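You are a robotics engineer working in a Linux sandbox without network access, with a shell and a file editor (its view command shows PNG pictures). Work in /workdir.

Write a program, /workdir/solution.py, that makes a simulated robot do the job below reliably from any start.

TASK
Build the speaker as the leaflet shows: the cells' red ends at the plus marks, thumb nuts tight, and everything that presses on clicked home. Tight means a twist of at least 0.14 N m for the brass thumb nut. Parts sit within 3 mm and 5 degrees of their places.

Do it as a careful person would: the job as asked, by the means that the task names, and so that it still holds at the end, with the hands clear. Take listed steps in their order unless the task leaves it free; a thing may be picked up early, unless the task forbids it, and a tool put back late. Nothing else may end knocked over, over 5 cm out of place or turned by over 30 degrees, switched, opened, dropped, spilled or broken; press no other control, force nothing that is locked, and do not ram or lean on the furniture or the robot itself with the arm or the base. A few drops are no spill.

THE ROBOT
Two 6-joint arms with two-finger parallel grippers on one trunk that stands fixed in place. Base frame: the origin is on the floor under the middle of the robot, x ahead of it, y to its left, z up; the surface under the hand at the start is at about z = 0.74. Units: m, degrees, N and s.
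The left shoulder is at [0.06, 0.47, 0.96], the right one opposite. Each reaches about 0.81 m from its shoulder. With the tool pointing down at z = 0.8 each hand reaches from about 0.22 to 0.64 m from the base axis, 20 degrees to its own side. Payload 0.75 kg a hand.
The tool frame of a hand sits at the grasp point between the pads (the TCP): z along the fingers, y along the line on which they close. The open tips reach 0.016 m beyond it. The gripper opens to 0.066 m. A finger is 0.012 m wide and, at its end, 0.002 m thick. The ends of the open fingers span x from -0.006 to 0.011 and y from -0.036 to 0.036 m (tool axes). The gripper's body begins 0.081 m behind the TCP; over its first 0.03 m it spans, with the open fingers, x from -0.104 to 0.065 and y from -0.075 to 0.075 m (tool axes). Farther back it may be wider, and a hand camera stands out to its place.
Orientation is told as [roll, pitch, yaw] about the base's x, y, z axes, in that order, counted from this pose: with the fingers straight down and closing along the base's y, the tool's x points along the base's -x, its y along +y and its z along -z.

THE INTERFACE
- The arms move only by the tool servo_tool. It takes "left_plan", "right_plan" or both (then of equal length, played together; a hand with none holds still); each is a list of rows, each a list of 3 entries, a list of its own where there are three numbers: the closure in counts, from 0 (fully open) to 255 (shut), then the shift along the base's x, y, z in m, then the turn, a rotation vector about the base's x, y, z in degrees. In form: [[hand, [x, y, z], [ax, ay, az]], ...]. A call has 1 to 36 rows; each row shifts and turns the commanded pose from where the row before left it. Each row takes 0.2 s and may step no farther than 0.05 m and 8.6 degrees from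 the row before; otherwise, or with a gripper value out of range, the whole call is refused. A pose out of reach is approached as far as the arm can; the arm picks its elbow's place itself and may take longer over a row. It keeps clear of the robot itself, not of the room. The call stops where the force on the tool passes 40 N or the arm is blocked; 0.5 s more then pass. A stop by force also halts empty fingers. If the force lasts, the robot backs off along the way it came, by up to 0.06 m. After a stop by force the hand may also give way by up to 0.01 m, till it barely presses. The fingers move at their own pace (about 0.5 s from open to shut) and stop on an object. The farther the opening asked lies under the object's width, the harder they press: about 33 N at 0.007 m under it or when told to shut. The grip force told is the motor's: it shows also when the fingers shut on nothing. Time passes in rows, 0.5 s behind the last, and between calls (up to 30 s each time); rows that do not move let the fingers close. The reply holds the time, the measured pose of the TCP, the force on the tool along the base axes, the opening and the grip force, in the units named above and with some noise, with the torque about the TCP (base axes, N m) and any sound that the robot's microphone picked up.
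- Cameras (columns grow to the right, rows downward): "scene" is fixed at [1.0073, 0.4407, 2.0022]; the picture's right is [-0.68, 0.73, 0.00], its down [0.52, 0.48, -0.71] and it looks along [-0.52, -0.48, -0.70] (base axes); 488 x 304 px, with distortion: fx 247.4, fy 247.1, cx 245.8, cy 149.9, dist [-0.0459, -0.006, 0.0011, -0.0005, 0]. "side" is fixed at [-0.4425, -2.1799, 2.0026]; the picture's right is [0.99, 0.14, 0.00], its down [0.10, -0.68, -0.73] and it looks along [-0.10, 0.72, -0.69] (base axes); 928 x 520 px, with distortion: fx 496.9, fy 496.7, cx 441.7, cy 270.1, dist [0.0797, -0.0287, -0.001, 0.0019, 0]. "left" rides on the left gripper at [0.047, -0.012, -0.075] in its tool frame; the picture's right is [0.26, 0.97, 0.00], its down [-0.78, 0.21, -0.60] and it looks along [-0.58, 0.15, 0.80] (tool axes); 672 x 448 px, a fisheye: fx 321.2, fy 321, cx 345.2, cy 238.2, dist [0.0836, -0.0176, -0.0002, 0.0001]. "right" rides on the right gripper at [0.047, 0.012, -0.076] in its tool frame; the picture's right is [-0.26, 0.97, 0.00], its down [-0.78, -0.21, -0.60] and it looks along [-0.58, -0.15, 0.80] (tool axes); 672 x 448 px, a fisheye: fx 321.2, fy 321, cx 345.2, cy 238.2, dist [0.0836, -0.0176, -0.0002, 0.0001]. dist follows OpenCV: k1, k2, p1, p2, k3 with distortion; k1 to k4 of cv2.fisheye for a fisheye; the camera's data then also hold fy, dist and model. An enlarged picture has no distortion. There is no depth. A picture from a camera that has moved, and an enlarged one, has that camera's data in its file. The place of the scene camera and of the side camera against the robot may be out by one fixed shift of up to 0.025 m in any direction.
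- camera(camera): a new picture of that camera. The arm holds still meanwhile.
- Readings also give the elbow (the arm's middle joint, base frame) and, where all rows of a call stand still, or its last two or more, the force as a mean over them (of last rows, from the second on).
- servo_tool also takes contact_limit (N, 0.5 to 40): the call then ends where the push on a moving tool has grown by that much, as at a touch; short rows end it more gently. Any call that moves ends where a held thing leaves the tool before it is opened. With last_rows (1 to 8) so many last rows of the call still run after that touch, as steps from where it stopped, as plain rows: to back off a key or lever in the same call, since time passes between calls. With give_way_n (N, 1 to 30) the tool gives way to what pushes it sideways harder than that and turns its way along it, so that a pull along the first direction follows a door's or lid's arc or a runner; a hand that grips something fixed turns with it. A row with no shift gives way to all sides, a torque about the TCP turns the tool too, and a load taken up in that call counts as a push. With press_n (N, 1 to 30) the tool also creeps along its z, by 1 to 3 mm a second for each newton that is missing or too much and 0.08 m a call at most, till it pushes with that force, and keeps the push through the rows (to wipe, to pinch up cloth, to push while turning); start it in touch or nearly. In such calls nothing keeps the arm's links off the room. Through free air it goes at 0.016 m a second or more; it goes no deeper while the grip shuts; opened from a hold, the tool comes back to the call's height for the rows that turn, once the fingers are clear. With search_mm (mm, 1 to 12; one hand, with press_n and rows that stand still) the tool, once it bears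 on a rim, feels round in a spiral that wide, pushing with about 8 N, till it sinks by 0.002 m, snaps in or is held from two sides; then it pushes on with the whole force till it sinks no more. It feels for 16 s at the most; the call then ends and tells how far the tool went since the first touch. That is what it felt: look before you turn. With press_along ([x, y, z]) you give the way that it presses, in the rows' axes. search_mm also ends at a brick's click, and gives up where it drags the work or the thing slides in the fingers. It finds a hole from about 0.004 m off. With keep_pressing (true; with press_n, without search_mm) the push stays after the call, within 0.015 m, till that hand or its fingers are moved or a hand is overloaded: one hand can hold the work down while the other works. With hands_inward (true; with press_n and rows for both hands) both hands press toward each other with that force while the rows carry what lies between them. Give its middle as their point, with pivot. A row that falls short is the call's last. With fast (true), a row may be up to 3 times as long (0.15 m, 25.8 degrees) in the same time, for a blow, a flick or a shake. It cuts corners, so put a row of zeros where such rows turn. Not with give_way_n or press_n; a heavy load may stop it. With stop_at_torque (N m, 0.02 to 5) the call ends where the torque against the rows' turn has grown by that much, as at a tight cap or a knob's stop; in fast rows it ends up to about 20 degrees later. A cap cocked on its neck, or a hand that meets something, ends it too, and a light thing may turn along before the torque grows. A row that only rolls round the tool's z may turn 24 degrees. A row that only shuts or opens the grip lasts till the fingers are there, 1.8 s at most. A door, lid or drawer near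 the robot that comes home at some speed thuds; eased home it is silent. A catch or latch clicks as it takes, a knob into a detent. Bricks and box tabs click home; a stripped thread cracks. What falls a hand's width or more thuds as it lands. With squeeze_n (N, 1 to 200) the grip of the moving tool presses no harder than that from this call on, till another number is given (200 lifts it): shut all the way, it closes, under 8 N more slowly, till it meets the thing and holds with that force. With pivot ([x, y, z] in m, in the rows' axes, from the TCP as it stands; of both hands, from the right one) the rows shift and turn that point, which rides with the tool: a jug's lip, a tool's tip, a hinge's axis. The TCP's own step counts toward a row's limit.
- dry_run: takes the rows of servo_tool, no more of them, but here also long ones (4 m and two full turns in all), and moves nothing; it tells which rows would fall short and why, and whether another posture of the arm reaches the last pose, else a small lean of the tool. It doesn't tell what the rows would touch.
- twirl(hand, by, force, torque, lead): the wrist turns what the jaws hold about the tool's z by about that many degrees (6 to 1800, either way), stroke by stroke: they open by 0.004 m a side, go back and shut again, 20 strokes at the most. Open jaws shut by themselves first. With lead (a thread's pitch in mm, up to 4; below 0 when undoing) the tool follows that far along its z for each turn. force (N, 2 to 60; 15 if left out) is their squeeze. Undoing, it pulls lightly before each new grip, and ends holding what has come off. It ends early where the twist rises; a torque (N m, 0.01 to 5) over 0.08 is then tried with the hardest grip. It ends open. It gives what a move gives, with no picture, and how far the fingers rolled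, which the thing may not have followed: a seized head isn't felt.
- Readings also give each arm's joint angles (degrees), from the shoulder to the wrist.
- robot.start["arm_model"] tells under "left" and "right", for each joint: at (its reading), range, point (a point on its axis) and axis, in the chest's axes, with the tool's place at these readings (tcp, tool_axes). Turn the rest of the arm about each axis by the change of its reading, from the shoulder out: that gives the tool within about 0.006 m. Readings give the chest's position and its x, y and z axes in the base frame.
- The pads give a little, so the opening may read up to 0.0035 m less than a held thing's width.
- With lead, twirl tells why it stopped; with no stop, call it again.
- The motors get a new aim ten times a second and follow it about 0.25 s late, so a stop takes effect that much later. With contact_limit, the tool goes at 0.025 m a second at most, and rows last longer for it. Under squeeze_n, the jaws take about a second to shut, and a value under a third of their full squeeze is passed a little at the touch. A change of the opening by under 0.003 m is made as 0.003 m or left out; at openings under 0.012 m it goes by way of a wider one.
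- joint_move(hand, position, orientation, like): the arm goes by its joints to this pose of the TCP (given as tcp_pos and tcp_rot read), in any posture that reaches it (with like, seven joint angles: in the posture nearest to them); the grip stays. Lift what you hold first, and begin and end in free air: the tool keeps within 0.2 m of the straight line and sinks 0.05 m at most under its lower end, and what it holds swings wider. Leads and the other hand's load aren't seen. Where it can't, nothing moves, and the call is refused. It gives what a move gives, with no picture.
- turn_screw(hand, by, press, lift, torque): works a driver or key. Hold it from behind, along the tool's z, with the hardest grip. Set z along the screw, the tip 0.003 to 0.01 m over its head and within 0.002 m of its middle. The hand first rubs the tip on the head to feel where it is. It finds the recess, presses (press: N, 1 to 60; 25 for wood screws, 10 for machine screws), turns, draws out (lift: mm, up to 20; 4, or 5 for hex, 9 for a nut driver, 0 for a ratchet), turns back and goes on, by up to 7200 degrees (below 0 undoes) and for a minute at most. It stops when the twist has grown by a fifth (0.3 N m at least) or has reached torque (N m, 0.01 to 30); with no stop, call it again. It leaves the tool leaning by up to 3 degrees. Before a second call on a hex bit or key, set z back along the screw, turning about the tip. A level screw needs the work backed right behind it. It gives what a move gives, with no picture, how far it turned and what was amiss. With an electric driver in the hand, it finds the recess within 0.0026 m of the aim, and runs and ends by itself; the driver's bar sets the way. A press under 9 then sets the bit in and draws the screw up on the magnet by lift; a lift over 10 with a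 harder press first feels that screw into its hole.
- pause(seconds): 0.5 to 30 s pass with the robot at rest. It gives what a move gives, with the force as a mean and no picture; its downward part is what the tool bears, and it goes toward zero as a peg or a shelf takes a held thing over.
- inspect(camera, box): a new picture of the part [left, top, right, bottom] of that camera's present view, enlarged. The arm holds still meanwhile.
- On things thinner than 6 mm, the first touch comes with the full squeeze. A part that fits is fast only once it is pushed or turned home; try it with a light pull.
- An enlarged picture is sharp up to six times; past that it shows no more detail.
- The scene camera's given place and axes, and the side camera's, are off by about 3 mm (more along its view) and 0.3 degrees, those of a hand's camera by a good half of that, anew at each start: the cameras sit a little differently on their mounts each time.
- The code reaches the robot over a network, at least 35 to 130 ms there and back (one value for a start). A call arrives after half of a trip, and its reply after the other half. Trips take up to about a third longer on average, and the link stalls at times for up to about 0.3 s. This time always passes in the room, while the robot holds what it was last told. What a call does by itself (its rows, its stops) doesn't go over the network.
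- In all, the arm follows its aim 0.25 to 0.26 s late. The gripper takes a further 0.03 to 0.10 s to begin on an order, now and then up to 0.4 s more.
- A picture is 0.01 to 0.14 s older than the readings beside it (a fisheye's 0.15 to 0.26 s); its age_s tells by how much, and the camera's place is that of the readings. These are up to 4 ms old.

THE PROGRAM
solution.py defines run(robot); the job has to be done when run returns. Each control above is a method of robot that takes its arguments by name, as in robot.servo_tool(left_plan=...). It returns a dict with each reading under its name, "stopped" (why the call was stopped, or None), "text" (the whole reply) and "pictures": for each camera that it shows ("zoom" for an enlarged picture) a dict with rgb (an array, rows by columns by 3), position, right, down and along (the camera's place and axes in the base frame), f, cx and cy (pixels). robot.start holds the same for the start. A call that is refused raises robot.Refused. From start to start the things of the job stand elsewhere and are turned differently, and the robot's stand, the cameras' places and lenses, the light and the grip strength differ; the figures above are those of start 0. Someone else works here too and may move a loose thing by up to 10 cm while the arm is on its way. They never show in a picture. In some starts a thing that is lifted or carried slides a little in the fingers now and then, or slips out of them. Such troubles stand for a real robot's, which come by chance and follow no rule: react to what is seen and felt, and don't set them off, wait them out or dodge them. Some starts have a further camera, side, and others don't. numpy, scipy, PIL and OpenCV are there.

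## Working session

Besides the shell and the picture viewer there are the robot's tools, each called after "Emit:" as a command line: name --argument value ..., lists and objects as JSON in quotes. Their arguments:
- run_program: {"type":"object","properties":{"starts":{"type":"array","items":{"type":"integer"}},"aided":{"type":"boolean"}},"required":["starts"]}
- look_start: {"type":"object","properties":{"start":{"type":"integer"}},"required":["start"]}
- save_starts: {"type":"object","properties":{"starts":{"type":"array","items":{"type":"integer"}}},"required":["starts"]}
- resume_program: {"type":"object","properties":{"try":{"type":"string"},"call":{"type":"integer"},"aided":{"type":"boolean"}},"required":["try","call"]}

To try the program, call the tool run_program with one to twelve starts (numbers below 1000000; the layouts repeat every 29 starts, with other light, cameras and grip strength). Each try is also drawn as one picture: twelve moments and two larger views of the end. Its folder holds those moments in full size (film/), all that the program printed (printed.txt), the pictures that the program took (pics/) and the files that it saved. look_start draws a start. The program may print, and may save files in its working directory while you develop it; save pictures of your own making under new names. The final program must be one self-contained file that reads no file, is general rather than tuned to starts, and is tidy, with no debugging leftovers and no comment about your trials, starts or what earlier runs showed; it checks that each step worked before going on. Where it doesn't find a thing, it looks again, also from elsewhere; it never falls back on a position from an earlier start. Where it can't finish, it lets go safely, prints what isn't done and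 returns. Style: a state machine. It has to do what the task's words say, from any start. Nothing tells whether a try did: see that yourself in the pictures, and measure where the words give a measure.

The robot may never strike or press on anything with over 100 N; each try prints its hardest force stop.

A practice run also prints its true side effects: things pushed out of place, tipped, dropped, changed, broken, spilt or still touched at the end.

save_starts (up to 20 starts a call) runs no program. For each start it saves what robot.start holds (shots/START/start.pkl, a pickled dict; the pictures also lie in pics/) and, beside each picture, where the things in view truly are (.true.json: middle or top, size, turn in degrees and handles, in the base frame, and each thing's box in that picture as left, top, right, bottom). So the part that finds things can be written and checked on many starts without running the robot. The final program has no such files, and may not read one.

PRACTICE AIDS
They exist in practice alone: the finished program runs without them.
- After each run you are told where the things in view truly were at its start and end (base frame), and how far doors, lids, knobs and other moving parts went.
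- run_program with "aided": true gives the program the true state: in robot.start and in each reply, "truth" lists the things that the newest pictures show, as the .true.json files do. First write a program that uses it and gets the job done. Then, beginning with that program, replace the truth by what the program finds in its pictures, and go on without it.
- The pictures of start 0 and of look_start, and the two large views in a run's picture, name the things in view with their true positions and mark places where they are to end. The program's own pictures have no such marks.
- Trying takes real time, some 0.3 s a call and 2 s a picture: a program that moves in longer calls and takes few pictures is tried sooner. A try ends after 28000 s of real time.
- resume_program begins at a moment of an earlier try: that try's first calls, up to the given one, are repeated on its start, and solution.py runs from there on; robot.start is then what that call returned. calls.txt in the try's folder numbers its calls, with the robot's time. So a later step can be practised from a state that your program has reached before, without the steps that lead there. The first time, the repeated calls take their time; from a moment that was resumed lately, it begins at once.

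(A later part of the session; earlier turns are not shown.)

Emit:
run_program --starts '[3,6,7,14,1,22,9,12]' --aided true

```text
start 3: the program ran to its end; ended at 988 s after 801 calls; force stops 1, the hardest at 40 N; side effects: none; picture: runs/031_start3/film.png
truly, at the start (base frame, m): speaker shell middle [0.445, 0.05, 0.77], turned 173.0 degrees; amplifier board middle [0.43, 0.394, 0.766], turned -81.0 degrees; speaker front panel middle [0.56, 0.309, 0.76], turned -92.0 degrees; speaker driver middle [0.586, -0.271, 0.763], turned -94.0 degrees; speaker driver middle [0.578, -0.391, 0.763], turned -94.0 degrees; lithium cell middle [0.479, 0.244, 0.753], turned -92.0 degrees; lithium cell middle [0.431, 0.246, 0.753], turned -92.0 degrees; brass thumb nut middle [0.376, 0.403, 0.75], turned 88.0 degrees; brass thumb nut middle [0.373, 0.345, 0.75], turned 88.0 degrees; brass thumb nut middle [0.371, 0.287, 0.75], turned 88.0 degrees; brass thumb nut middle [0.369, 0.229, 0.75], turned 88.0 degrees; round grille middle [0.501, -0.266, 0.752], turned 86.0 degrees; tweeter middle [0.405, -0.157, 0.75], turned -7.0 degrees; round grille middle [0.493, -0.385, 0.752], turned 86.0 degrees; tweeter middle [0.425, -0.391, 0.755], turned 86.0 degrees; volume knob middle [0.43, -0.321, 0.753], turned 86.0 degrees
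truly, at the end (base frame, m): speaker shell middle [0.33, 0.006, 0.77], turned -91.0 degrees; amplifier board middle [0.33, 0.007, 0.784], turned -91.0 degrees; speaker front panel middle [0.33, 0.006, 0.788], turned -90.0 degrees; speaker driver middle [0.331, 0.075, 0.781], turned -44.0 degrees; speaker driver middle [0.329, -0.061, 0.781], turned -44.0 degrees; lithium cell middle [0.313, 0.006, 0.759], turned -91.0 degrees; lithium cell middle [0.348, 0.006, 0.759], turned -92.0 degrees; brass thumb nut middle [0.375, 0.405, 0.75], turned 88.0 degrees; brass thumb nut middle [0.373, 0.347, 0.75], turned 88.0 degrees; brass thumb nut middle [0.371, 0.289, 0.75], turned 88.0 degrees; brass thumb nut middle [0.368, 0.231, 0.75], turned 88.0 degrees; round grille middle [0.331, 0.074, 0.798], turned 126.0 degrees; tweeter middle [0.405, -0.157, 0.75], turned -7.0 degrees; round grille middle [0.33, -0.062, 0.798], turned 136.0 degrees; tweeter middle [0.331, 0.12, 0.794], turned 86.0 degrees; volume knob middle [0.346, 0.006, 0.8], turned 125.0 degrees
pick: the fingers came down on something
pick: the fingers came down on something
pick: the fingers came down on something
pick: the fingers came down on something
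pick: the fingers came down on something
SKIPPED tweeter
The speaker is built.
calls 801 pics 116 sim 988 real 1773

start 6: the program ran to its end; ended at 1030 s after 750 calls; force stops 0; side effects: none; picture: runs/031_start6/film.png
truly, at the start (base frame, m): speaker shell middle [0.606, -0.089, 0.77], turned -45.0 degrees; amplifier board middle [0.453, 0.354, 0.765], turned 2.0 degrees; speaker front panel middle [0.655, 0.221, 0.76], turned -90.0 degrees; speaker driver middle [0.661, -0.324, 0.763], turned -93.0 degrees; speaker driver middle [0.655, -0.443, 0.763], turned -93.0 degrees; lithium cell middle [0.577, 0.153, 0.753], turned -90.0 degrees; lithium cell middle [0.529, 0.152, 0.753], turned -90.0 degrees; brass thumb nut middle [0.467, 0.307, 0.75], turned 90.0 degrees; brass thumb nut middle [0.467, 0.249, 0.75], turned 90.0 degrees; brass thumb nut middle [0.467, 0.191, 0.75], turned 90.0 degrees; brass thumb nut middle [0.467, 0.133, 0.75], turned 90.0 degrees; round grille middle [0.576, -0.32, 0.752], turned 87.0 degrees; tweeter middle [0.518, -0.265, 0.755], turned -83.0 degrees; round grille middle [0.57, -0.44, 0.752], turned 87.0 degrees; tweeter middle [0.503, -0.447, 0.755], turned 87.0 degrees; volume knob middle [0.506, -0.377, 0.753], turned 87.0 degrees
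truly, at the end (base frame, m): speaker shell middle [0.426, -0.056, 0.77], turned -91.0 degrees; amplifier board middle [0.426, -0.055, 0.784], turned -91.0 degrees; speaker front panel middle [0.425, -0.055, 0.788], turned -91.0 degrees; speaker driver middle [0.426, 0.013, 0.781], turned -52.0 degrees; speaker driver middle [0.664, -0.41, 0.765], turned -86.0 degrees; lithium cell middle [0.408, -0.055, 0.759], turned -90.0 degrees; lithium cell middle [0.443, -0.056, 0.759], turned -92.0 degrees; brass thumb nut middle [0.466, 0.309, 0.75], turned 90.0 degrees; brass thumb nut middle [0.466, 0.193, 0.75], turned 90.0 degrees; brass thumb nut middle [0.466, 0.135, 0.75], turned 90.0 degrees; round grille middle [0.424, -0.123, 0.798], turned 108.0 degrees; tweeter middle [0.426, 0.059, 0.794], turned -3.0 degrees; round grille middle [0.426, 0.013, 0.798], turned 138.0 degrees; tweeter middle [0.424, -0.169, 0.794], turned 148.0 degrees; volume knob middle [0.442, -0.055, 0.8], turned 127.0 degrees; green button cap middle [0.406, -0.03, 0.798], turned 127.0 degrees
place: the left arm falls short of a pose
pick: the left arm falls short of a pose
place: the right arm was stopped: stopped in row 4 (right hand): the held thing left the tool; the commanded pose is now the measured one
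choose: no hand can take the driver to its place
choose: no hand can take the driver to its place
SKIPPED driver
The speaker is built.
calls 750 pics 131 sim 1030 real 1584

start 7: the program ran to its end; ended at 1005 s after 800 calls; force stops 2, the hardest at 43 N; side effects: none; picture: runs/031_start7/film.png
truly, at the start (base frame, m): speaker shell middle [0.394, -0.047, 0.77], turned -17.0 degrees; amplifier board middle [0.331, 0.336, 0.77], turned 22.0 degrees; speaker front panel middle [0.513, 0.249, 0.76], turned -95.0 degrees; speaker driver middle [0.528, -0.302, 0.763], turned -82.0 degrees; speaker driver middle [0.544, -0.421, 0.763], turned -82.0 degrees; lithium cell middle [0.429, 0.188, 0.753], turned -95.0 degrees; lithium cell middle [0.382, 0.192, 0.753], turned -95.0 degrees; brass thumb nut middle [0.328, 0.294, 0.75], turned 85.0 degrees; brass thumb nut middle [0.323, 0.236, 0.75], turned 85.0 degrees; brass thumb nut middle [0.318, 0.178, 0.75], turned 85.0 degrees; round grille middle [0.443, -0.313, 0.752], turned 98.0 degrees; tweeter middle [0.331, -0.344, 0.755], turned 88.0 degrees; round grille middle [0.46, -0.432, 0.752], turned 98.0 degrees; tweeter middle [0.395, -0.451, 0.755], turned 98.0 degrees; volume knob middle [0.385, -0.382, 0.753], turned 98.0 degrees; green button cap middle [0.34, -0.443, 0.751], turned 98.0 degrees
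truly, at the end (base frame, m): speaker shell middle [0.287, -0.023, 0.77], turned -88.0 degrees; amplifier board middle [0.287, -0.022, 0.784], turned -89.0 degrees; speaker front panel middle [0.287, -0.023, 0.788], turned -88.0 degrees; speaker driver middle [0.284, 0.046, 0.781], turned -40.0 degrees; speaker driver middle [0.289, -0.091, 0.781], turned -32.0 degrees; lithium cell middle [0.27, -0.024, 0.759], turned -88.0 degrees; lithium cell middle [0.305, -0.023, 0.759], turned -88.0 degrees; brass thumb nut middle [0.326, 0.295, 0.75], turned 85.0 degrees; brass thumb nut middle [0.321, 0.237, 0.75], turned 85.0 degrees; brass thumb nut middle [0.316, 0.179, 0.75], turned 85.0 degrees; round grille middle [0.284, 0.045, 0.798], turned 149.0 degrees; tweeter middle [0.291, -0.137, 0.794], turned 119.0 degrees; round grille middle [0.289, -0.091, 0.798], turned 163.0 degrees; tweeter middle [0.282, 0.091, 0.794], turned -121.0 degrees; volume knob middle [0.303, -0.022, 0.8], turned 138.0 degrees; green button cap middle [0.267, 0.001, 0.798], turned 148.0 degrees
SKIPPED tweeter
The speaker is built.
calls 800 pics 111 sim 1005 real 1773

start 14: the program ran to its end; ended at 804 s after 633 calls; force stops 0; side effects: none; picture: runs/031_start14/film.png
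truly, at the start (base frame, m): speaker shell middle [0.431, -0.062, 0.77], turned 157.0 degrees; amplifier board middle [0.296, 0.293, 0.768], turned -97.0 degrees; speaker front panel middle [0.513, 0.281, 0.76], turned -89.0 degrees; speaker driver middle [0.561, -0.333, 0.763], turned -93.0 degrees; speaker driver middle [0.556, -0.453, 0.763], turned -93.0 degrees; lithium cell middle [0.436, 0.211, 0.753], turned -89.0 degrees; lithium cell middle [0.388, 0.21, 0.753], turned -89.0 degrees; brass thumb nut middle [0.323, 0.364, 0.75], turned 91.0 degrees; brass thumb nut middle [0.324, 0.306, 0.75], turned 91.0 degrees; brass thumb nut middle [0.325, 0.248, 0.75], turned 91.0 degrees; brass thumb nut middle [0.327, 0.19, 0.75], turned 91.0 degrees; round grille middle [0.476, -0.329, 0.752], turned 87.0 degrees; tweeter middle [0.349, -0.29, 0.755], turned -17.0 degrees; round grille middle [0.471, -0.449, 0.752], turned 87.0 degrees; tweeter middle [0.403, -0.455, 0.755], turned 87.0 degrees; volume knob middle [0.407, -0.386, 0.753], turned 87.0 degrees
truly, at the end (base frame, m): speaker shell middle [0.375, -0.004, 0.77], turned -83.0 degrees; amplifier board middle [0.375, -0.005, 0.784], turned -83.0 degrees; speaker front panel middle [0.375, -0.004, 0.788], turned -83.0 degrees; speaker driver middle [0.383, -0.072, 0.781], turned -67.0 degrees; speaker driver middle [0.367, 0.063, 0.781], turned -40.0 degrees; lithium cell middle [0.393, -0.002, 0.76], turned -84.0 degrees; brass thumb nut middle [0.321, 0.365, 0.75], turned 91.0 degrees; brass thumb nut middle [0.322, 0.307, 0.75], turned 91.0 degrees; brass thumb nut middle [0.323, 0.249, 0.75], turned 91.0 degrees; brass thumb nut middle [0.325, 0.191, 0.75], turned 91.0 degrees; round grille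 middle [0.367, 0.063, 0.798], turned 123.0 degrees; tweeter middle [0.361, 0.109, 0.794], turned 88.0 degrees; round grille middle [0.383, -0.072, 0.798], turned 132.0 degrees; tweeter middle [0.388, -0.118, 0.794], turned 154.0 degrees; volume knob middle [0.391, -0.003, 0.8], turned 133.0 degrees; green button cap middle [0.352, 0.017, 0.798], turned 133.0 degrees
The speaker is built.
calls 633 pics 103 sim 804 real 1371

start 1: the program ran to its end; ended at 861 s after 670 calls; force stops 0; side effects: none; picture: runs/031_start1/film.png
truly, at the start (base frame, m): speaker shell middle [0.516, -0.007, 0.77], turned -175.0 degrees; amplifier board middle [0.43, 0.38, 0.77], turned -130.0 degrees; speaker front panel middle [0.603, 0.314, 0.76], turned -95.0 degrees; speaker driver middle [0.624, -0.245, 0.763], turned -87.0 degrees; speaker driver middle [0.63, -0.365, 0.763], turned -87.0 degrees; lithium cell middle [0.519, 0.253, 0.753], turned -95.0 degrees; lithium cell middle [0.472, 0.257, 0.753], turned -95.0 degrees; brass thumb nut middle [0.423, 0.417, 0.75], turned 85.0 degrees; brass thumb nut middle [0.413, 0.301, 0.75], turned 85.0 degrees; brass thumb nut middle [0.408, 0.243, 0.75], turned 85.0 degrees; round grille middle [0.539, -0.249, 0.752], turned 93.0 degrees; tweeter middle [0.431, -0.224, 0.755], turned -82.0 degrees; round grille middle [0.545, -0.369, 0.752], turned 93.0 degrees; tweeter middle [0.479, -0.383, 0.755], turned 93.0 degrees; volume knob middle [0.475, -0.313, 0.753], turned 93.0 degrees; green button cap middle [0.425, -0.37, 0.751], turned 93.0 degrees
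truly, at the end (base frame, m): speaker shell middle [0.38, 0.002, 0.77], turned -91.0 degrees; amplifier board middle [0.38, 0.001, 0.784], turned -91.0 degrees; speaker front panel middle [0.379, 0.001, 0.788], turned -91.0 degrees; speaker driver middle [0.378, -0.067, 0.781], turned -60.0 degrees; speaker driver middle [0.381, 0.069, 0.781], turned -38.0 degrees; lithium cell middle [0.363, 0.002, 0.76], turned -91.0 degrees; lithium cell middle [0.398, 0.001, 0.76], turned -92.0 degrees; brass thumb nut middle [0.422, 0.418, 0.75], turned 85.0 degrees; brass thumb nut middle [0.411, 0.302, 0.75], turned 85.0 degrees; brass thumb nut middle [0.406, 0.244, 0.75], turned 85.0 degrees; round grille middle [0.381, 0.069, 0.798], turned 132.0 degrees; tweeter middle [0.382, 0.115, 0.794], turned -94.0 degrees; round grille middle [0.378, -0.067, 0.798], turned 131.0 degrees; tweeter middle [0.377, -0.113, 0.794], turned 142.0 degrees; volume knob middle [0.396, 0.001, 0.8], turned 131.0 degrees; green button cap middle [0.36, 0.025, 0.798], turned 141.0 degrees
The speaker is built.
calls 670 pics 103 sim 861 real 1479

start 22: the program ran to its end; ended at 1034 s after 855 calls; force stops 0; side effects: none; picture: runs/031_start22/film.png
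truly, at the start (base frame, m): speaker shell middle [0.522, 0.02, 0.77], turned -11.0 degrees; amplifier board middle [0.315, 0.247, 0.765], turned -73.0 degrees; speaker front panel middle [0.559, 0.328, 0.76], turned -90.0 degrees; speaker driver middle [0.595, -0.27, 0.763], turned -92.0 degrees; speaker driver middle [0.59, -0.39, 0.763], turned -92.0 degrees; lithium cell middle [0.481, 0.26, 0.753], turned -90.0 degrees; lithium cell middle [0.433, 0.26, 0.753], turned -90.0 degrees; brass thumb nut middle [0.371, 0.416, 0.75], turned 90.0 degrees; brass thumb nut middle [0.371, 0.358, 0.75], turned 90.0 degrees; brass thumb nut middle [0.371, 0.3, 0.75], turned 90.0 degrees; brass thumb nut middle [0.371, 0.242, 0.75], turned 90.0 degrees; round grille middle [0.51, -0.267, 0.752], turned 88.0 degrees; tweeter middle [0.419, -0.218, 0.755], turned 124.0 degrees; round grille middle [0.505, -0.387, 0.752], turned 88.0 degrees; tweeter middle [0.438, -0.394, 0.755], turned 88.0 degrees; volume knob middle [0.441, -0.324, 0.753], turned 88.0 degrees
truly, at the end (base frame, m): speaker shell middle [0.331, 0.001, 0.77], turned -89.0 degrees; amplifier board middle [0.331, 0.0, 0.784], turned -89.0 degrees; speaker front panel middle [0.331, 0.001, 0.788], turned -89.0 degrees; speaker driver middle [0.33, 0.069, 0.781], turned -52.0 degrees; speaker driver middle [0.333, -0.067, 0.781], turned -41.0 degrees; lithium cell middle [0.313, 0.0, 0.76], turned -89.0 degrees; lithium cell middle [0.348, 0.001, 0.759], turned -89.0 degrees; brass thumb nut middle [0.372, 0.416, 0.75], turned 90.0 degrees; brass thumb nut middle [0.372, 0.358, 0.75], turned 90.0 degrees; brass thumb nut middle [0.372, 0.3, 0.75], turned 90.0 degrees; brass thumb nut middle [0.372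, 0.242, 0.75], turned 90.0 degrees; round grille middle [0.333, -0.067, 0.798], turned 136.0 degrees; tweeter middle [0.419, -0.218, 0.755], turned 125.0 degrees; round grille middle [0.33, 0.069, 0.798], turned 138.0 degrees; tweeter middle [0.329, 0.115, 0.794], turned 87.0 degrees; volume knob middle [0.441, -0.324, 0.753], turned 88.0 degrees
insert: the grille does not go in
insert: the tweeter does not go in
insert: the tweeter does not go in
insert: the tweeter does not go in
insert: the tweeter does not go in
insert: the tweeter does not go in
Not done: tweeter, volume knob, green cap, white cap, orange cap
calls 855 pics 99 sim 1034 real 1925

start 9: the program ran to its end; ended at 946 s after 756 calls; force stops 0; side effects: none; picture: runs/031_start9/film.png
truly, at the start (base frame, m): speaker shell middle [0.499, -0.039, 0.77], turned 31.0 degrees; amplifier board middle [0.338, 0.259, 0.767], turned 69.0 degrees; speaker front panel middle [0.565, 0.251, 0.76], turned -102.0 degrees; speaker driver middle [0.583, -0.261, 0.763], turned -90.0 degrees; speaker driver middle [0.583, -0.381, 0.763], turned -90.0 degrees; lithium cell middle [0.474, 0.2, 0.753], turned -102.0 degrees; lithium cell middle [0.427, 0.21, 0.753], turned -102.0 degrees; brass thumb nut middle [0.399, 0.375, 0.75], turned 78.0 degrees; brass thumb nut middle [0.387, 0.318, 0.75], turned 78.0 degrees; brass thumb nut middle [0.375, 0.261, 0.75], turned 77.0 degrees; brass thumb nut middle [0.363, 0.205, 0.75], turned 78.0 degrees; round grille middle [0.498, -0.261, 0.752], turned 90.0 degrees; tweeter middle [0.396, -0.266, 0.755], turned 141.0 degrees; round grille middle [0.498, -0.381, 0.752], turned 90.0 degrees; tweeter middle [0.431, -0.391, 0.755], turned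 90.0 degrees; volume knob middle [0.431, -0.321, 0.753], turned 90.0 degrees
truly, at the end (base frame, m): speaker shell middle [0.339, 0.002, 0.77], turned -85.0 degrees; amplifier board middle [0.339, 0.003, 0.784], turned -86.0 degrees; speaker front panel middle [0.339, 0.003, 0.788], turned -85.0 degrees; speaker driver middle [0.345, -0.065, 0.781], turned -55.0 degrees; speaker driver middle [0.333, 0.071, 0.781], turned -35.0 degrees; lithium cell middle [0.321, 0.0, 0.759], turned -86.0 degrees; lithium cell middle [0.356, 0.003, 0.759], turned -85.0 degrees; brass thumb nut middle [0.399, 0.377, 0.75], turned 78.0 degrees; brass thumb nut middle [0.387, 0.32, 0.75], turned 78.0 degrees; brass thumb nut middle [0.374, 0.263, 0.75], turned 78.0 degrees; brass thumb nut middle [0.363, 0.207, 0.75], turned 78.0 degrees; round grille middle [0.333, 0.07, 0.798], turned 118.0 degrees; tweeter middle [0.349, -0.111, 0.794], turned 176.0 degrees; round grille middle [0.345, -0.065, 0.798], turned 134.0 degrees; tweeter middle [0.329, 0.116, 0.794], turned 96.0 degrees; volume knob middle [0.354, 0.004, 0.8], turned 124.0 degrees
insert: the grille does not go in
The speaker is built.
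calls 756 pics 111 sim 946 real 1713

start 12: the program ran to its end; ended at 868 s after 653 calls; force stops 0; side effects: none; picture: runs/031_start12/film.png
truly, at the start (base frame, m): speaker shell middle [0.527, 0.031, 0.77], turned 16.0 degrees; amplifier board middle [0.363, 0.386, 0.77], turned -17.0 degrees; speaker front panel middle [0.571, 0.319, 0.76], turned -87.0 degrees; speaker driver middle [0.595, -0.23, 0.763], turned -80.0 degrees; speaker driver middle [0.615, -0.348, 0.763], turned -80.0 degrees; lithium cell middle [0.497, 0.247, 0.753], turned -87.0 degrees; lithium cell middle [0.449, 0.245, 0.753], turned -87.0 degrees; brass thumb nut middle [0.382, 0.339, 0.75], turned 92.0 degrees; brass thumb nut middle [0.385, 0.281, 0.75], turned 93.0 degrees; brass thumb nut middle [0.388, 0.223, 0.75], turned 93.0 degrees; round grille middle [0.512, -0.244, 0.752], turned 100.0 degrees; tweeter middle [0.439, -0.274, 0.755], turned 37.0 degrees; round grille middle [0.531, -0.362, 0.752], turned 100.0 degrees; tweeter middle [0.467, -0.383, 0.755], turned 100.0 degrees; volume knob middle [0.455, -0.314, 0.753], turned 100.0 degrees; green button cap middle [0.412, -0.377, 0.751], turned 100.0 degrees
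truly, at the end (base frame, m): speaker shell middle [0.371, -0.002, 0.77], turned -88.0 degrees; amplifier board middle [0.371, -0.001, 0.784], turned -88.0 degrees; speaker front panel middle [0.37, -0.001, 0.788], turned -88.0 degrees; speaker driver middle [0.373, -0.069, 0.781], turned -48.0 degrees; speaker driver middle [0.368, 0.067, 0.781], turned -30.0 degrees; lithium cell middle [0.353, -0.003, 0.759], turned -88.0 degrees; lithium cell middle [0.388, -0.001, 0.759], turned -88.0 degrees; brass thumb nut middle [0.382, 0.339, 0.75], turned 92.0 degrees; brass thumb nut middle [0.385, 0.281, 0.75], turned 93.0 degrees; brass thumb nut middle [0.387, 0.223, 0.75], turned 93.0 degrees; round grille middle [0.368, 0.066, 0.798], turned 133.0 degrees; tweeter middle [0.375, -0.115, 0.794], turned 56.0 degrees; round grille middle [0.373, -0.069, 0.798], turned 142.0 degrees; tweeter middle [0.366, 0.112, 0.794], turned -160.0 degrees; volume knob middle [0.387, -0.001, 0.8], turned 131.0 degrees; green button cap middle [0.35, 0.022, 0.798], turned 152.0 degrees
The speaker is built.
calls 653 pics 106 sim 868 real 1442
```

```bash
cd /workdir
cat dev/lg.sh; for s in 3 6 7 14 1 22 9 12; do echo "== $s"; grep -E "^STATE|^!!" runs/031_start$s/log.txt | awk '/^!!/{printf " [%s]", substr($0,4,40); next} {if($6>=8){ if($6!=p){printf "\n %s:%s@%s", $6,$7,$4; p=$6}; printf " %s", $2}}'; echo; done
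```

```text
#!/bin/bash
# lg.sh RUN FROM TO  : log between call numbers
awk -v a=$2 -v b=$3 '/^  [0-9]+ t/{c=$1} c>=a && c<=b' /workdir/runs/$1/log.txt | sed -E 's#(left|right) joints allow a turn about the tool.s z of: \[[^]]*\]( / )?##; s#stops so far: [0-9]+, the hardest at [0-9]+ N( / )?##; s/ servo / /; s/ +/ /g; s/\[ /[/g; s/ \]/]/g' | cut -c1-${4:-300}
== 3

 8:driver@282 pick place insert press check choose
 9:driver@333 pick place insert press check choose
 10:grille@376 pick place insert press check choose
 11:grille@424 pick place insert press check choose
 12:tweeter@495 pick place insert press check push check push check choose
 13:tweeter@568 pick [pick: the fingers came down on something] recover choose pick [pick: the fingers came down on something] recover choose pick [pick: the fingers came down on something] recover choose pick [pick: the fingers came down on something] recover choose pick [pick: the fingers came down on something] recover choose [SKIPPED tweeter]
 14:volume@640 pick place insert press check choose
 15:green@679 pick place insert press check choose
 16:white@716 pick place insert press check choose
 17:orange@754 pick place insert press check choose [The speaker is built.] [calls 801 pics 116 sim 988 real 1773]
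== 6
 [place: the left arm falls short of a pos] [pick: the left arm falls short of a pose]
 8:driver@307 pick place [place: the right arm was stopped: stoppe] recover search choose pick search choose pick place insert press check choose
 9:driver@372 pick search choose pick search choose [choose: no hand can take the driver to i] recover choose search choose [choose: no hand can take the driver to i] recover choose [SKIPPED driver]
 10:grille@424 pick place insert press check choose
 11:grille@464 pick place insert press check choose
 12:tweeter@506 pick place insert press check choose
 13:tweeter@549 pick place insert press check choose
 14:volume@592 pick place insert press check choose
 15:green@631 pick place insert press check choose
 16:white@666 pick place insert press check choose
 17:orange@708 pick place insert press check choose [The speaker is built.] [calls 750 pics 131 sim 1030 real 1584]
== 7

 8:driver@278 pick place insert press check choose
 9:driver@317 pick place insert press check choose
 10:grille@352 pick place insert press check choose
 11:grille@438 pick place insert press check choose
 12:tweeter@482 pick place insert press check choose
 13:tweeter@524 pick place insert press check push check push check push check push check push choose [SKIPPED tweeter]
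 14:volume@637 pick search choose pick place insert press check choose
 15:green@700 pick place insert press check choose
 16:white@735 pick place insert press check choose
 17:orange@771 pick place insert press check choose [The speaker is built.] [calls 800 pics 111 sim 1005 real 1773]
== 14

 8:driver@234 pick place insert press check choose
 9:driver@278 pick place insert press check choose
 10:grille@322 pick place insert press check choose
 11:grille@356 pick place insert press check choose
 12:tweeter@395 pick place insert press check choose
 13:tweeter@430 pick place insert press check choose
 14:volume@472 pick place insert press check choose
 15:green@512 pick place insert press check choose
 16:white@567 pick place insert press check choose
 17:orange@597 pick place insert press check choose [The speaker is built.] [calls 633 pics 103 sim 804 real 1371]
== 1

 8:driver@228 pick place insert press check choose
 9:driver@274 pick place insert press check choose
 10:grille@312 pick place insert press check choose
 11:grille@363 pick place insert press check choose
 12:tweeter@433 pick place insert press check choose
 13:tweeter@478 pick place insert press check choose
 14:volume@511 pick place insert press check choose
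 15:green@546 pick place insert press check choose
 16:white@580 pick place insert press check choose
 17:orange@624 pick place insert press check choose [The speaker is built.] [calls 670 pics 103 sim 861 real 1479]
== 22

 8:driver@237 pick place insert press check choose
 9:driver@280 pick place insert press check choose
 10:grille@321 pick place insert [insert: the grille does not go in] recover place insert press check choose
 11:grille@421 pick place insert press check push check choose
 12:tweeter@478 pick place insert press check choose
 13:tweeter@535 pick place insert [insert: the tweeter does not go in] recover place insert [insert: the tweeter does not go in] recover place insert [insert: the tweeter does not go in] recover place insert [insert: the tweeter does not go in] recover place insert [insert: the tweeter does not go in] recover [Not done: tweeter, volume knob, green ca] [calls 855 pics 99 sim 1034 real 1925]
== 9

 8:driver@244 pick place insert press check choose
 9:driver@287 pick place insert press check choose
 10:grille@332 pick place insert press check push check choose
 11:grille@408 pick place insert [insert: the grille does not go in] recover place insert press check choose
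 12:tweeter@527 pick place insert press check choose
 13:tweeter@567 pick place insert press check choose
 14:volume@602 pick place insert press check choose
 15:green@645 pick place insert press check choose
 16:white@678 pick place insert press check choose
 17:orange@720 pick place insert press check choose [The speaker is built.] [calls 756 pics 111 sim 946 real 1713]
== 12

 8:driver@232 pick place insert press check choose
 9:driver@278 pick place insert press check choose
 10:grille@322 pick place insert press check choose
 11:grille@362 pick place insert press check choose
 12:tweeter@400 pick place insert press check push check choose
 13:tweeter@449 pick place insert press check push check choose
 14:volume@500 pick place insert press check choose
 15:green@531 pick place insert press check choose
 16:white@565 pick place insert press check choose
 17:orange@614 pick place insert press check choose [The speaker is built.] [calls 653 pics 106 sim 868 real 1442]
```

View /workdir/runs/031_start12/film.png

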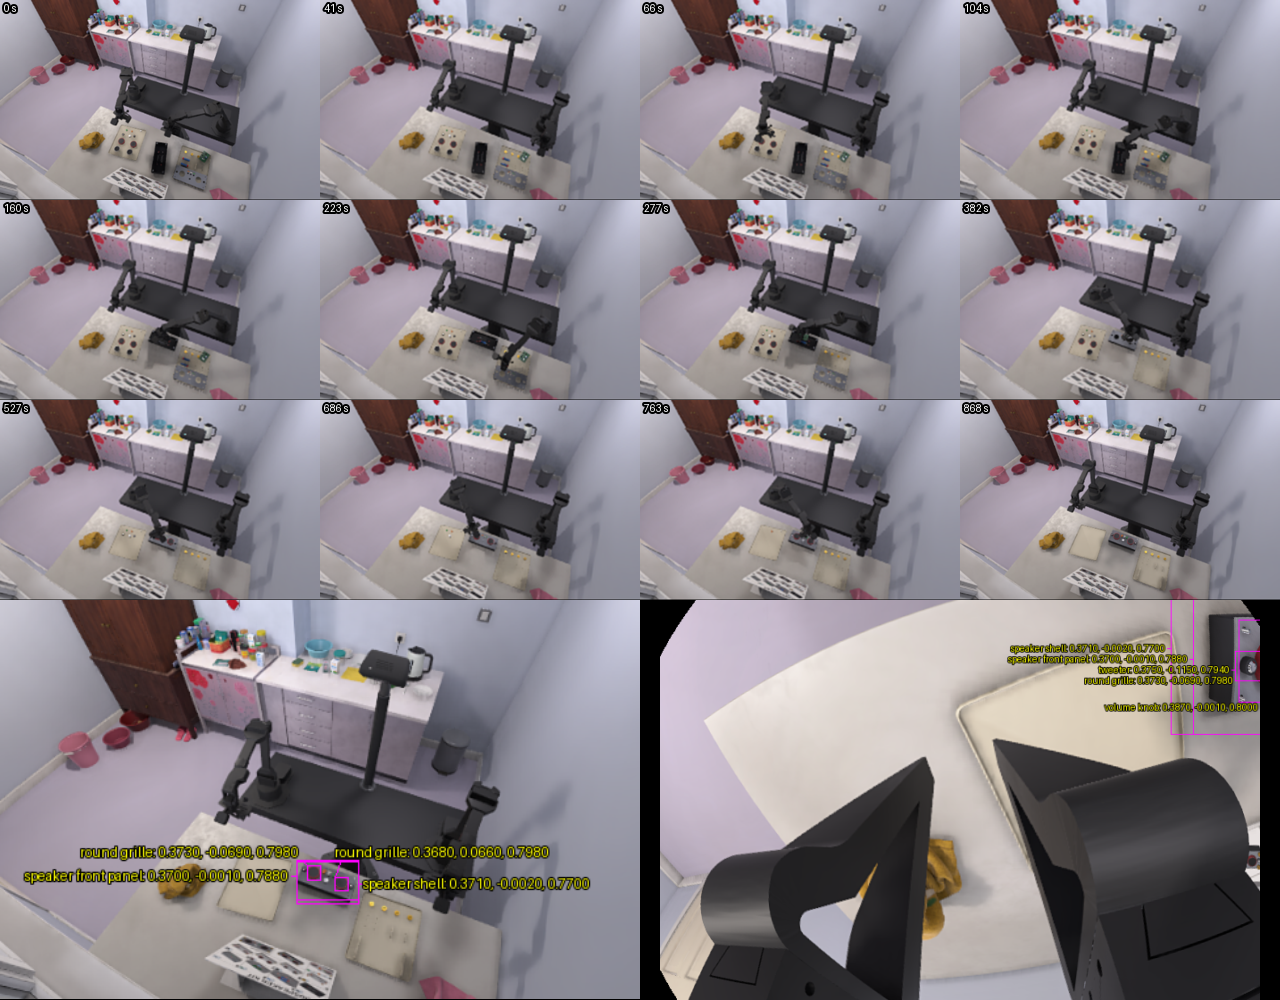

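```bash
cd /workdir; for r in 030 031; do for d in runs/${r}_start*; do echo $d $(stat -c %y $d/snap_0000_prepare.pkl | cut -c12-19) $(stat -c %y $d/log.txt | cut -c12-19) $(stat -c %y $d/film.png | cut -c12-19) $(tail -1 $d/log.txt); done; done; nproc; dev/lg.sh 031_start7 545 600 230
```

```text
runs/030_start1 21:23:25 21:33:30 00:00:00 !! calls 404 pics 75 sim 560 real 605
runs/030_start10 21:22:51 21:32:42 00:00:00 !! calls 408 pics 75 sim 542 real 591
runs/030_start12 21:22:52 21:32:14 00:00:00 !! calls 353 pics 68 sim 500 real 562
runs/030_start14 21:23:26 21:27:46 00:00:00 !! calls 150 pics 46 sim 240 real 260
runs/030_start2 21:23:09 21:32:22 00:00:00 !! calls 370 pics 69 sim 487 real 554
runs/030_start22 21:23:08 21:32:33 00:00:00 !! calls 354 pics 70 sim 486 real 565
runs/030_start3 21:22:52 21:32:54 00:00:00 !! calls 387 pics 71 sim 511 real 602
runs/030_start4 21:23:10 21:34:39 00:00:00 !! calls 473 pics 78 sim 656 real 689
runs/030_start7 21:22:52 21:26:48 00:00:00 !! calls 131 pics 40 sim 215 real 236
runs/030_start9 21:23:09 21:32:31 00:00:00 !! calls 361 pics 69 sim 493 real 562
runs/031_start1 21:50:14 22:14:53 00:00:00 !! calls 670 pics 103 sim 861 real 1479
runs/031_start12 21:50:14 22:14:16 00:00:00 !! calls 653 pics 106 sim 868 real 1442
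runs/031_start14 21:50:55 22:13:47 00:00:00 !! calls 633 pics 103 sim 804 real 1371
runs/031_start22 21:50:45 22:22:50 00:00:00 !! calls 855 pics 99 sim 1034 real 1925
runs/031_start3 21:50:55 22:20:28 00:00:00 !! calls 801 pics 116 sim 988 real 1773
runs/031_start6 21:50:14 22:16:38 00:00:00 !! calls 750 pics 131 sim 1030 real 1584
runs/031_start7 21:50:53 22:20:26 00:00:00 !! calls 800 pics 111 sim 1005 real 1773
runs/031_start9 21:50:14 22:18:46 00:00:00 !! calls 756 pics 111 sim 946 real 1713
2
 545 t698 r n2 d[0.9 -1.3 -2.7] -> p[291.2 -130.1 817.4] F[0.4 -0.9 0.] T[-0.11 -0.01 0.02] o19.4 g33 
 546 t699 r n2 d[-1.3 2.6 0.1] -> p[290.7 -127.9 817.4] F[1.8 2.8 1.] T[-0.24 0.04 0.04] o19.4 g33 
 547 t700 r n2 d[0.1 -1.3 -0.2] -> p[291.3 -128.3 817.4] F[4.2 2.8 0.6] T[-0.19 0.18 -0.07] o19.4 g33 
 548 t701 r n2 d[-0.3 -0.3 -0.4] -> p[291.2 -129. 817.3] F[-0.2 -1.3 1.4] T[0.16 -0.11 0.04] o19.4 g33 
 549 t702 r n2 d[-0.2 1.1 0.6] -> p[291.2 -129. 817.3] F[0.1 0.3 1.2] T[-0.07 -0.01 0.03] o19.4 g33 
 550 t703 r n2 d[-0.1 0.5 -0.] -> p[290.6 -126.9 816.8] F[1.4 3.7 -0.2] T[-0.16 0.01 0.02] o19.4 g33 
 551 t704 r n2 d[0.8 -2.1 -2.6] -> p[290.8 -129.6 815.6] F[-3.4 -4.5 1.7] T[0.2 -0.01 -0.02] o19.4 g33 
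 above [-0.2 -0. 0.1 0.13 -1. -1.17]
 552 t705 r n2 d[-1.9 -0.3 -4.9] -> p[290.7 -128.8 813.2] F[0.1 -0.3 2.5] T[-0.12 0.03 -0.01] o19.4 g33 
 553 t706 r n2 d[0.3 -0.3 -3.1] -> p[290.7 -128.4 810.6] F[-0.3 -0.4 4.] T[-0.18 0.16 -0.07] o19.4 g33 
 554 t707 r n2 d[-1.1 0.5 -3.] -> p[290.7 -128.9 807.3] F[1.6 0.9 4.4] T[-0.2 0.09 -0.04] o19.4 g33 
 555 t708 r n2 d[0.9 2.1 -2.] -> p[290.8 -128.2 806.7] F[-3.5 -6.5 9.8] T[-0.18 0.18 -0.09] o19.4 g32 
 left 1.7 miss [-0.12 -0.39 0.11 0.46 0.16 1.74]
STATE press call 555 step 13 tweeter right t708 real1141
 556 t709 r n4 d[-2.3 -5. -3.2] -> p[290.9 -128.1 806.6] F[1.6 1.9 10.9] T[0.16 -0.01 -0.01] o19.4 g33 
 left 1.6
 557 t710 r n3 d[-1.5 -1.9 -3.5] -> p[290.8 -128.1 806.5] F[3.6 4.4 16.] T[-0.21 0.19 -0.08] o19.4 g33 
 left 1.5
 558 t712 r n3 d[-1.6 -2.1 -3.5] -> p[290.6 -128.3 806.5] F[4.1 5.2 18.6] T[-0.18 0.25 -0.08] o19.4 g33 
 left 1.5
 559 t713 r n3 d[-1.7 -2.4 -3.3] -> p[290.5 -128.4 806.4] F[3.8 5. 23.4] T[-0.23 0.29 -0.05] o19.4 g33 
 left 1.4
 560 t714 r n3 d[-1.6 -2.3 -3.4] -> p[290.5 -128.6 806.3] F[-0.5 -2.4 26.9] T[0.23 0.05 -0.07] o19.4 g33 
 left 1.3
 561 t715 r n3 d[-1.5 -2.3 -3.4] -> p[290.8 -128.8 805.6] F[2.6 3.1 28.6] T[-0.02 0.41 -0.04] o19.4 g34 
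 left 0.6
 562 t718 r n8 d[11.7 15.7 26.] -> p[290.9 -128.9 805.8] F[-1.9 -4. 1.9] T[0.17 -0.12 0.04] o19.4 g33 
 563 t719 r n3 d[0. 0. 0.] -> p[291.3 -129. 805.9] F[-2.4 -3.1 1.7] T[0.01 -0.06 0.01] o30.4 g0 heard: snap
 564 t721 r n7 d[5.7 11.2 51.3] -> p[295.4 -121.9 848.1] F[1.7 0.9 -6.2] T[0.17 -0.2 0.04] o30.4 g0 
STATE check call 564 step 13 tweeter right t721 real1187
 view 84 right call 565 (294.5 -128.9 847.6 | 0.2 -0.2 -156.1)
 pin front panel s0.95 a0.95 sh0.37 t1.00 (286.7 -25.1 783.8 | 0.2 0.2 -88.6) d[0.22 -0.02 -0.11 0.19 0.28 0.53]
 pin tweeter s0.93 a0.93 sh1.00 t1.00 (289.3 -138.6 780.0 | -0.3 -0.1 -88.6) d[0.32 -0.45 0. -0.09 0.43 0.11]
 off seat [0.32 -0.45 0. -0.09 0.43 0.11]
STATE push call 565 step 13 tweeter right t721 real1188
 566 t722 r n3 d[0. 0. 0.] -> p[295.7 -121.3 849.1] F[2.6 3.2 -4.4] T[-0.11 0.04 0.01] o15.4 g0 
 567 t724 r n4 d[-6.9 -11.9 -36.5] -> p[290.4 -126.3 825.2] F[0.5 1.6 3.6] T[-0.23 0.04 0.02] o15.4 g0 
 568 t725 r n2 d[1.2 -0.6 7.2] -> p[290.3 -128.9 825.] F[2.8 4.5 -1.7] T[-0.18 0.11 -0.02] o15.4 g0 
 569 t726 r n2 d[-0.9 2.2 -0.3] -> p[291. -127.4 825.] F[4.3 7. -1.6] T[-0.19 0.11 0.] o15.4 g0 
 570 t727 r n2 d[-1. -2.2 -2.7] -> p[289.5 -129.5 823.4] F[3.8 6.5 -1.] T[-0.2 0.12 -0.01] o15.4 g0 
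 571 t728 r n2 d[2. 2.7 -4.6] -> p[290.1 -128.6 822.8] F[-3.1 -4.7 2.1] T[-0.17 0.12 -0.02] o15.4 g0 
 572 t729 r n2 d[0.4 0.9 -3.] -> p[290.4 -128.1 819.6] F[-4. -6.5 3.] T[-0.21 0.15 -0.01] o15.4 g0 
 573 t730 r n2 d[-1.9 -2.8 -5.1] -> p[290.6 -127.8 817.] F[0.6 1. 3.5] T[-0.2 0.12 0.01] o15.4 g0 
 574 t731 r n2 d[-0.3 -0.2 -3.1] -> p[291. -127.4 816.5] F[1.3 1.5 14.] T[-0.37 0.18 -0.1] o15.4 g0 
 575 t732 r n4 d[-3.7 -5.8 -7.5] -> p[290.9 -127.5 816.5] F[-0.2 -0.7 15.1] T[0.14 -0.02 -0.07] o15.4 g0 
 left 11.3
 576 t734 r n4 d[-2.3 -3.2 -5.1] -> p[290.9 -127.4 816.5] F[-2.4 -5.9 23.9] T[0.12 0.07 -0.04] o15.4 g1 
 left 11.3
 577 t735 r n3 d[-1.8 -2.4 -4.2] -> p[291.1 -127.3 816.5] F[0.2 -1.2 29.9] T[-0.18 0.02 0.08] o15.4 g0 
 left 11.3
 578 t736 r n3 d[-1.2 -2. -3.3] -> p[291.1 -127.3 816.5] F[2. 1.9 33.2] T[-0.39 0.13 0.06] o15.4 g0 
 left 11.3
 579 t737 r n3 d[-1.1 -1.6 -2.5] -> p[291. -127.3 816.5] F[1.1 -1.9 31.8] T[-0.2 -0.08 0.03] o15.6 g1 
 left 11.3
 580 t738 r n3 d[-1.2 -1.6 -2.4] -> p[291.1 -127.3 816.6] F[-2.2 -3.7 38.1] T[-0.29 -0.2 0.01] o15.6 g0 
 left 11.4
 581 t739 r n9 d[14.1 19.8 33.7] -> p[291.3 -127.5 816.7] F[-0.5 -0.3 -0.1] T[0.12 -0.16 0.06] o15.4 g0 stopped in row 2 (right hand): the force on the tool passed its limit at 40 N (the readings are from after the stop); the comm
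 582 t740 r n1 d[1.6 2.2 13.9] -> p[291.1 -128.2 821.4] F[-0.2 1.1 -5.3] T[0.12 -0.14 0.04] o15.4 g0 
 583 t742 r n3 d[0. 0. 0.] -> p[291.4 -127.7 822.1] F[1.8 3.2 -5.1] T[-0.23 0.09 0.01] o32.3 g0 
 584 t744 r n7 d[4.5 8.8 45.7] -> p[296.9 -119.9 866.7] F[1.3 1.4 -6.1] T[0.18 -0.17 0.07] o32.3 g0 
STATE check call 584 step 13 tweeter right t744 real1238
 view 85 right call 585 (296.1 -127.0 866.1 | -0.4 0.2 -103.5)
 pin front panel s0.96 a0.96 sh0.37 t1.00 (286.9 -25.4 783.8 | 0.2 0.1 -88.7) d[0.13 0. -0.02 0.16 -0.29 -0.03]
 pin tweeter s0.94 a0.94 sh1.00 t1.00 (289.4 -139.1 779.9 | -0.1 -0.1 -88.7) d[0.12 -0.24 -0. -0.08 0.24 0.27]
 off seat [0.12 -0.24 -0. -0.08 0.24 0.27]
STATE push call 585 step 13 tweeter right t744 real1239
 586 t745 r n3 d[0. 0. 0.] -> p[297.1 -119.5 867.9] F[-0.9 0. -5.3] T[0.17 -0.16 0.01] o15.4 g0 
 587 t747 r n5 d[-9.1 -13. -55.] -> p[288.8 -126.2 825.8] F[1.6 1.7 3.4] T[-0.14 0.17 -0.05] o15.4 g0 
 588 t748 r n2 d[2.7 -2.4 2.4] -> p[290.7 -128.3 825.4] F[2.1 1.3 0.4] T[0.17 -0.2 0.07] o15.4 g0 
 589 t749 r n2 d[-1.6 0.1 -5.8] -> p[290.1 -128.8 822.4] F[0.2 -0.3 4.] T[-0.08 0.16 -0.07] o15.4 g0 
 590 t750 r n2 d[3.2 2.2 -1.4] -> p[290.8 -130.1 818.2] F[-3.3 -4.8 1.8] T[-0.24 0.08 0.06] o15.4 g0 
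 591 t751 r n2 d[-3. -0.8 -5.4] -> p[291.8 -128.6 816.6] F[-0.6 -2.3 10.3] T[-0.33 0.17 -0.06] o15.4 g0 
 592 t752 r n4 d[-3.1 -7. -9.] -> p[291.7 -128.7 816.6] F[0.9 1.2 16.3] T[0.01 -0.04 -0.02] o15.4 g0 
 left 11.5
 593 t754 r n4 d[-2.3 -3.2 -5.1] -> p[291.7 -128.7 816.6] F[-0.4 0.4 21.7] T[-0.08 -0.25 0.] o15.4 g0 
 left 11.5
 594 t755 r n3 d[-1.8 -2.6 -4.2] -> p[291.8 -128.8 816.5] F[1. 1.9 28.8] T[-0.21 -0.17 0.01] o15.4 g0 
 left 11.5
 595 t756 r n3 d[-1.3 -2.2 -3.4] -> p[291.8 -128.9 816.5] F[2.9 5.5 34.4] T[-0.46 -0.06 -0.01] o15.4 g0 
 left 11.5
 596 t757 r n3 d[-1.1 -1.7 -2.4] -> p[291.8 -128.9 816.5] F[1.5 4.1 38.1] T[-0.44 -0.11 0.02] o15.4 g0 
 left 11.5
 597 t758 r n3 d[-1.1 -1.6 -2.4] -> p[291.9 -129. 816.5] F[0.6 4. 38.3] T[-0.34 -0.21 0.] o15.4 g0 
 left 11.5
 598 t761 r n9 d[14.2 19.8 33.5] -> p[292.1 -128.8 816.7] F[3. 3.7 1.9] T[-0.28 0.12 0.] o15.4 g0 
 599 t761 r n1 d[1.9 2.3 14.] -> p[291.8 -129.3 822.3] F[0.7 1. -6.8] T[0.14 -0.17 0.] o15.4 g0 
 600 t763 r n3 d[0. 0. 0.] -> p[292.3 -128.2 824.2] F[3.5 6.3 -4.3] T[-0.23 0.08 0.03] o32.3 g0 
```

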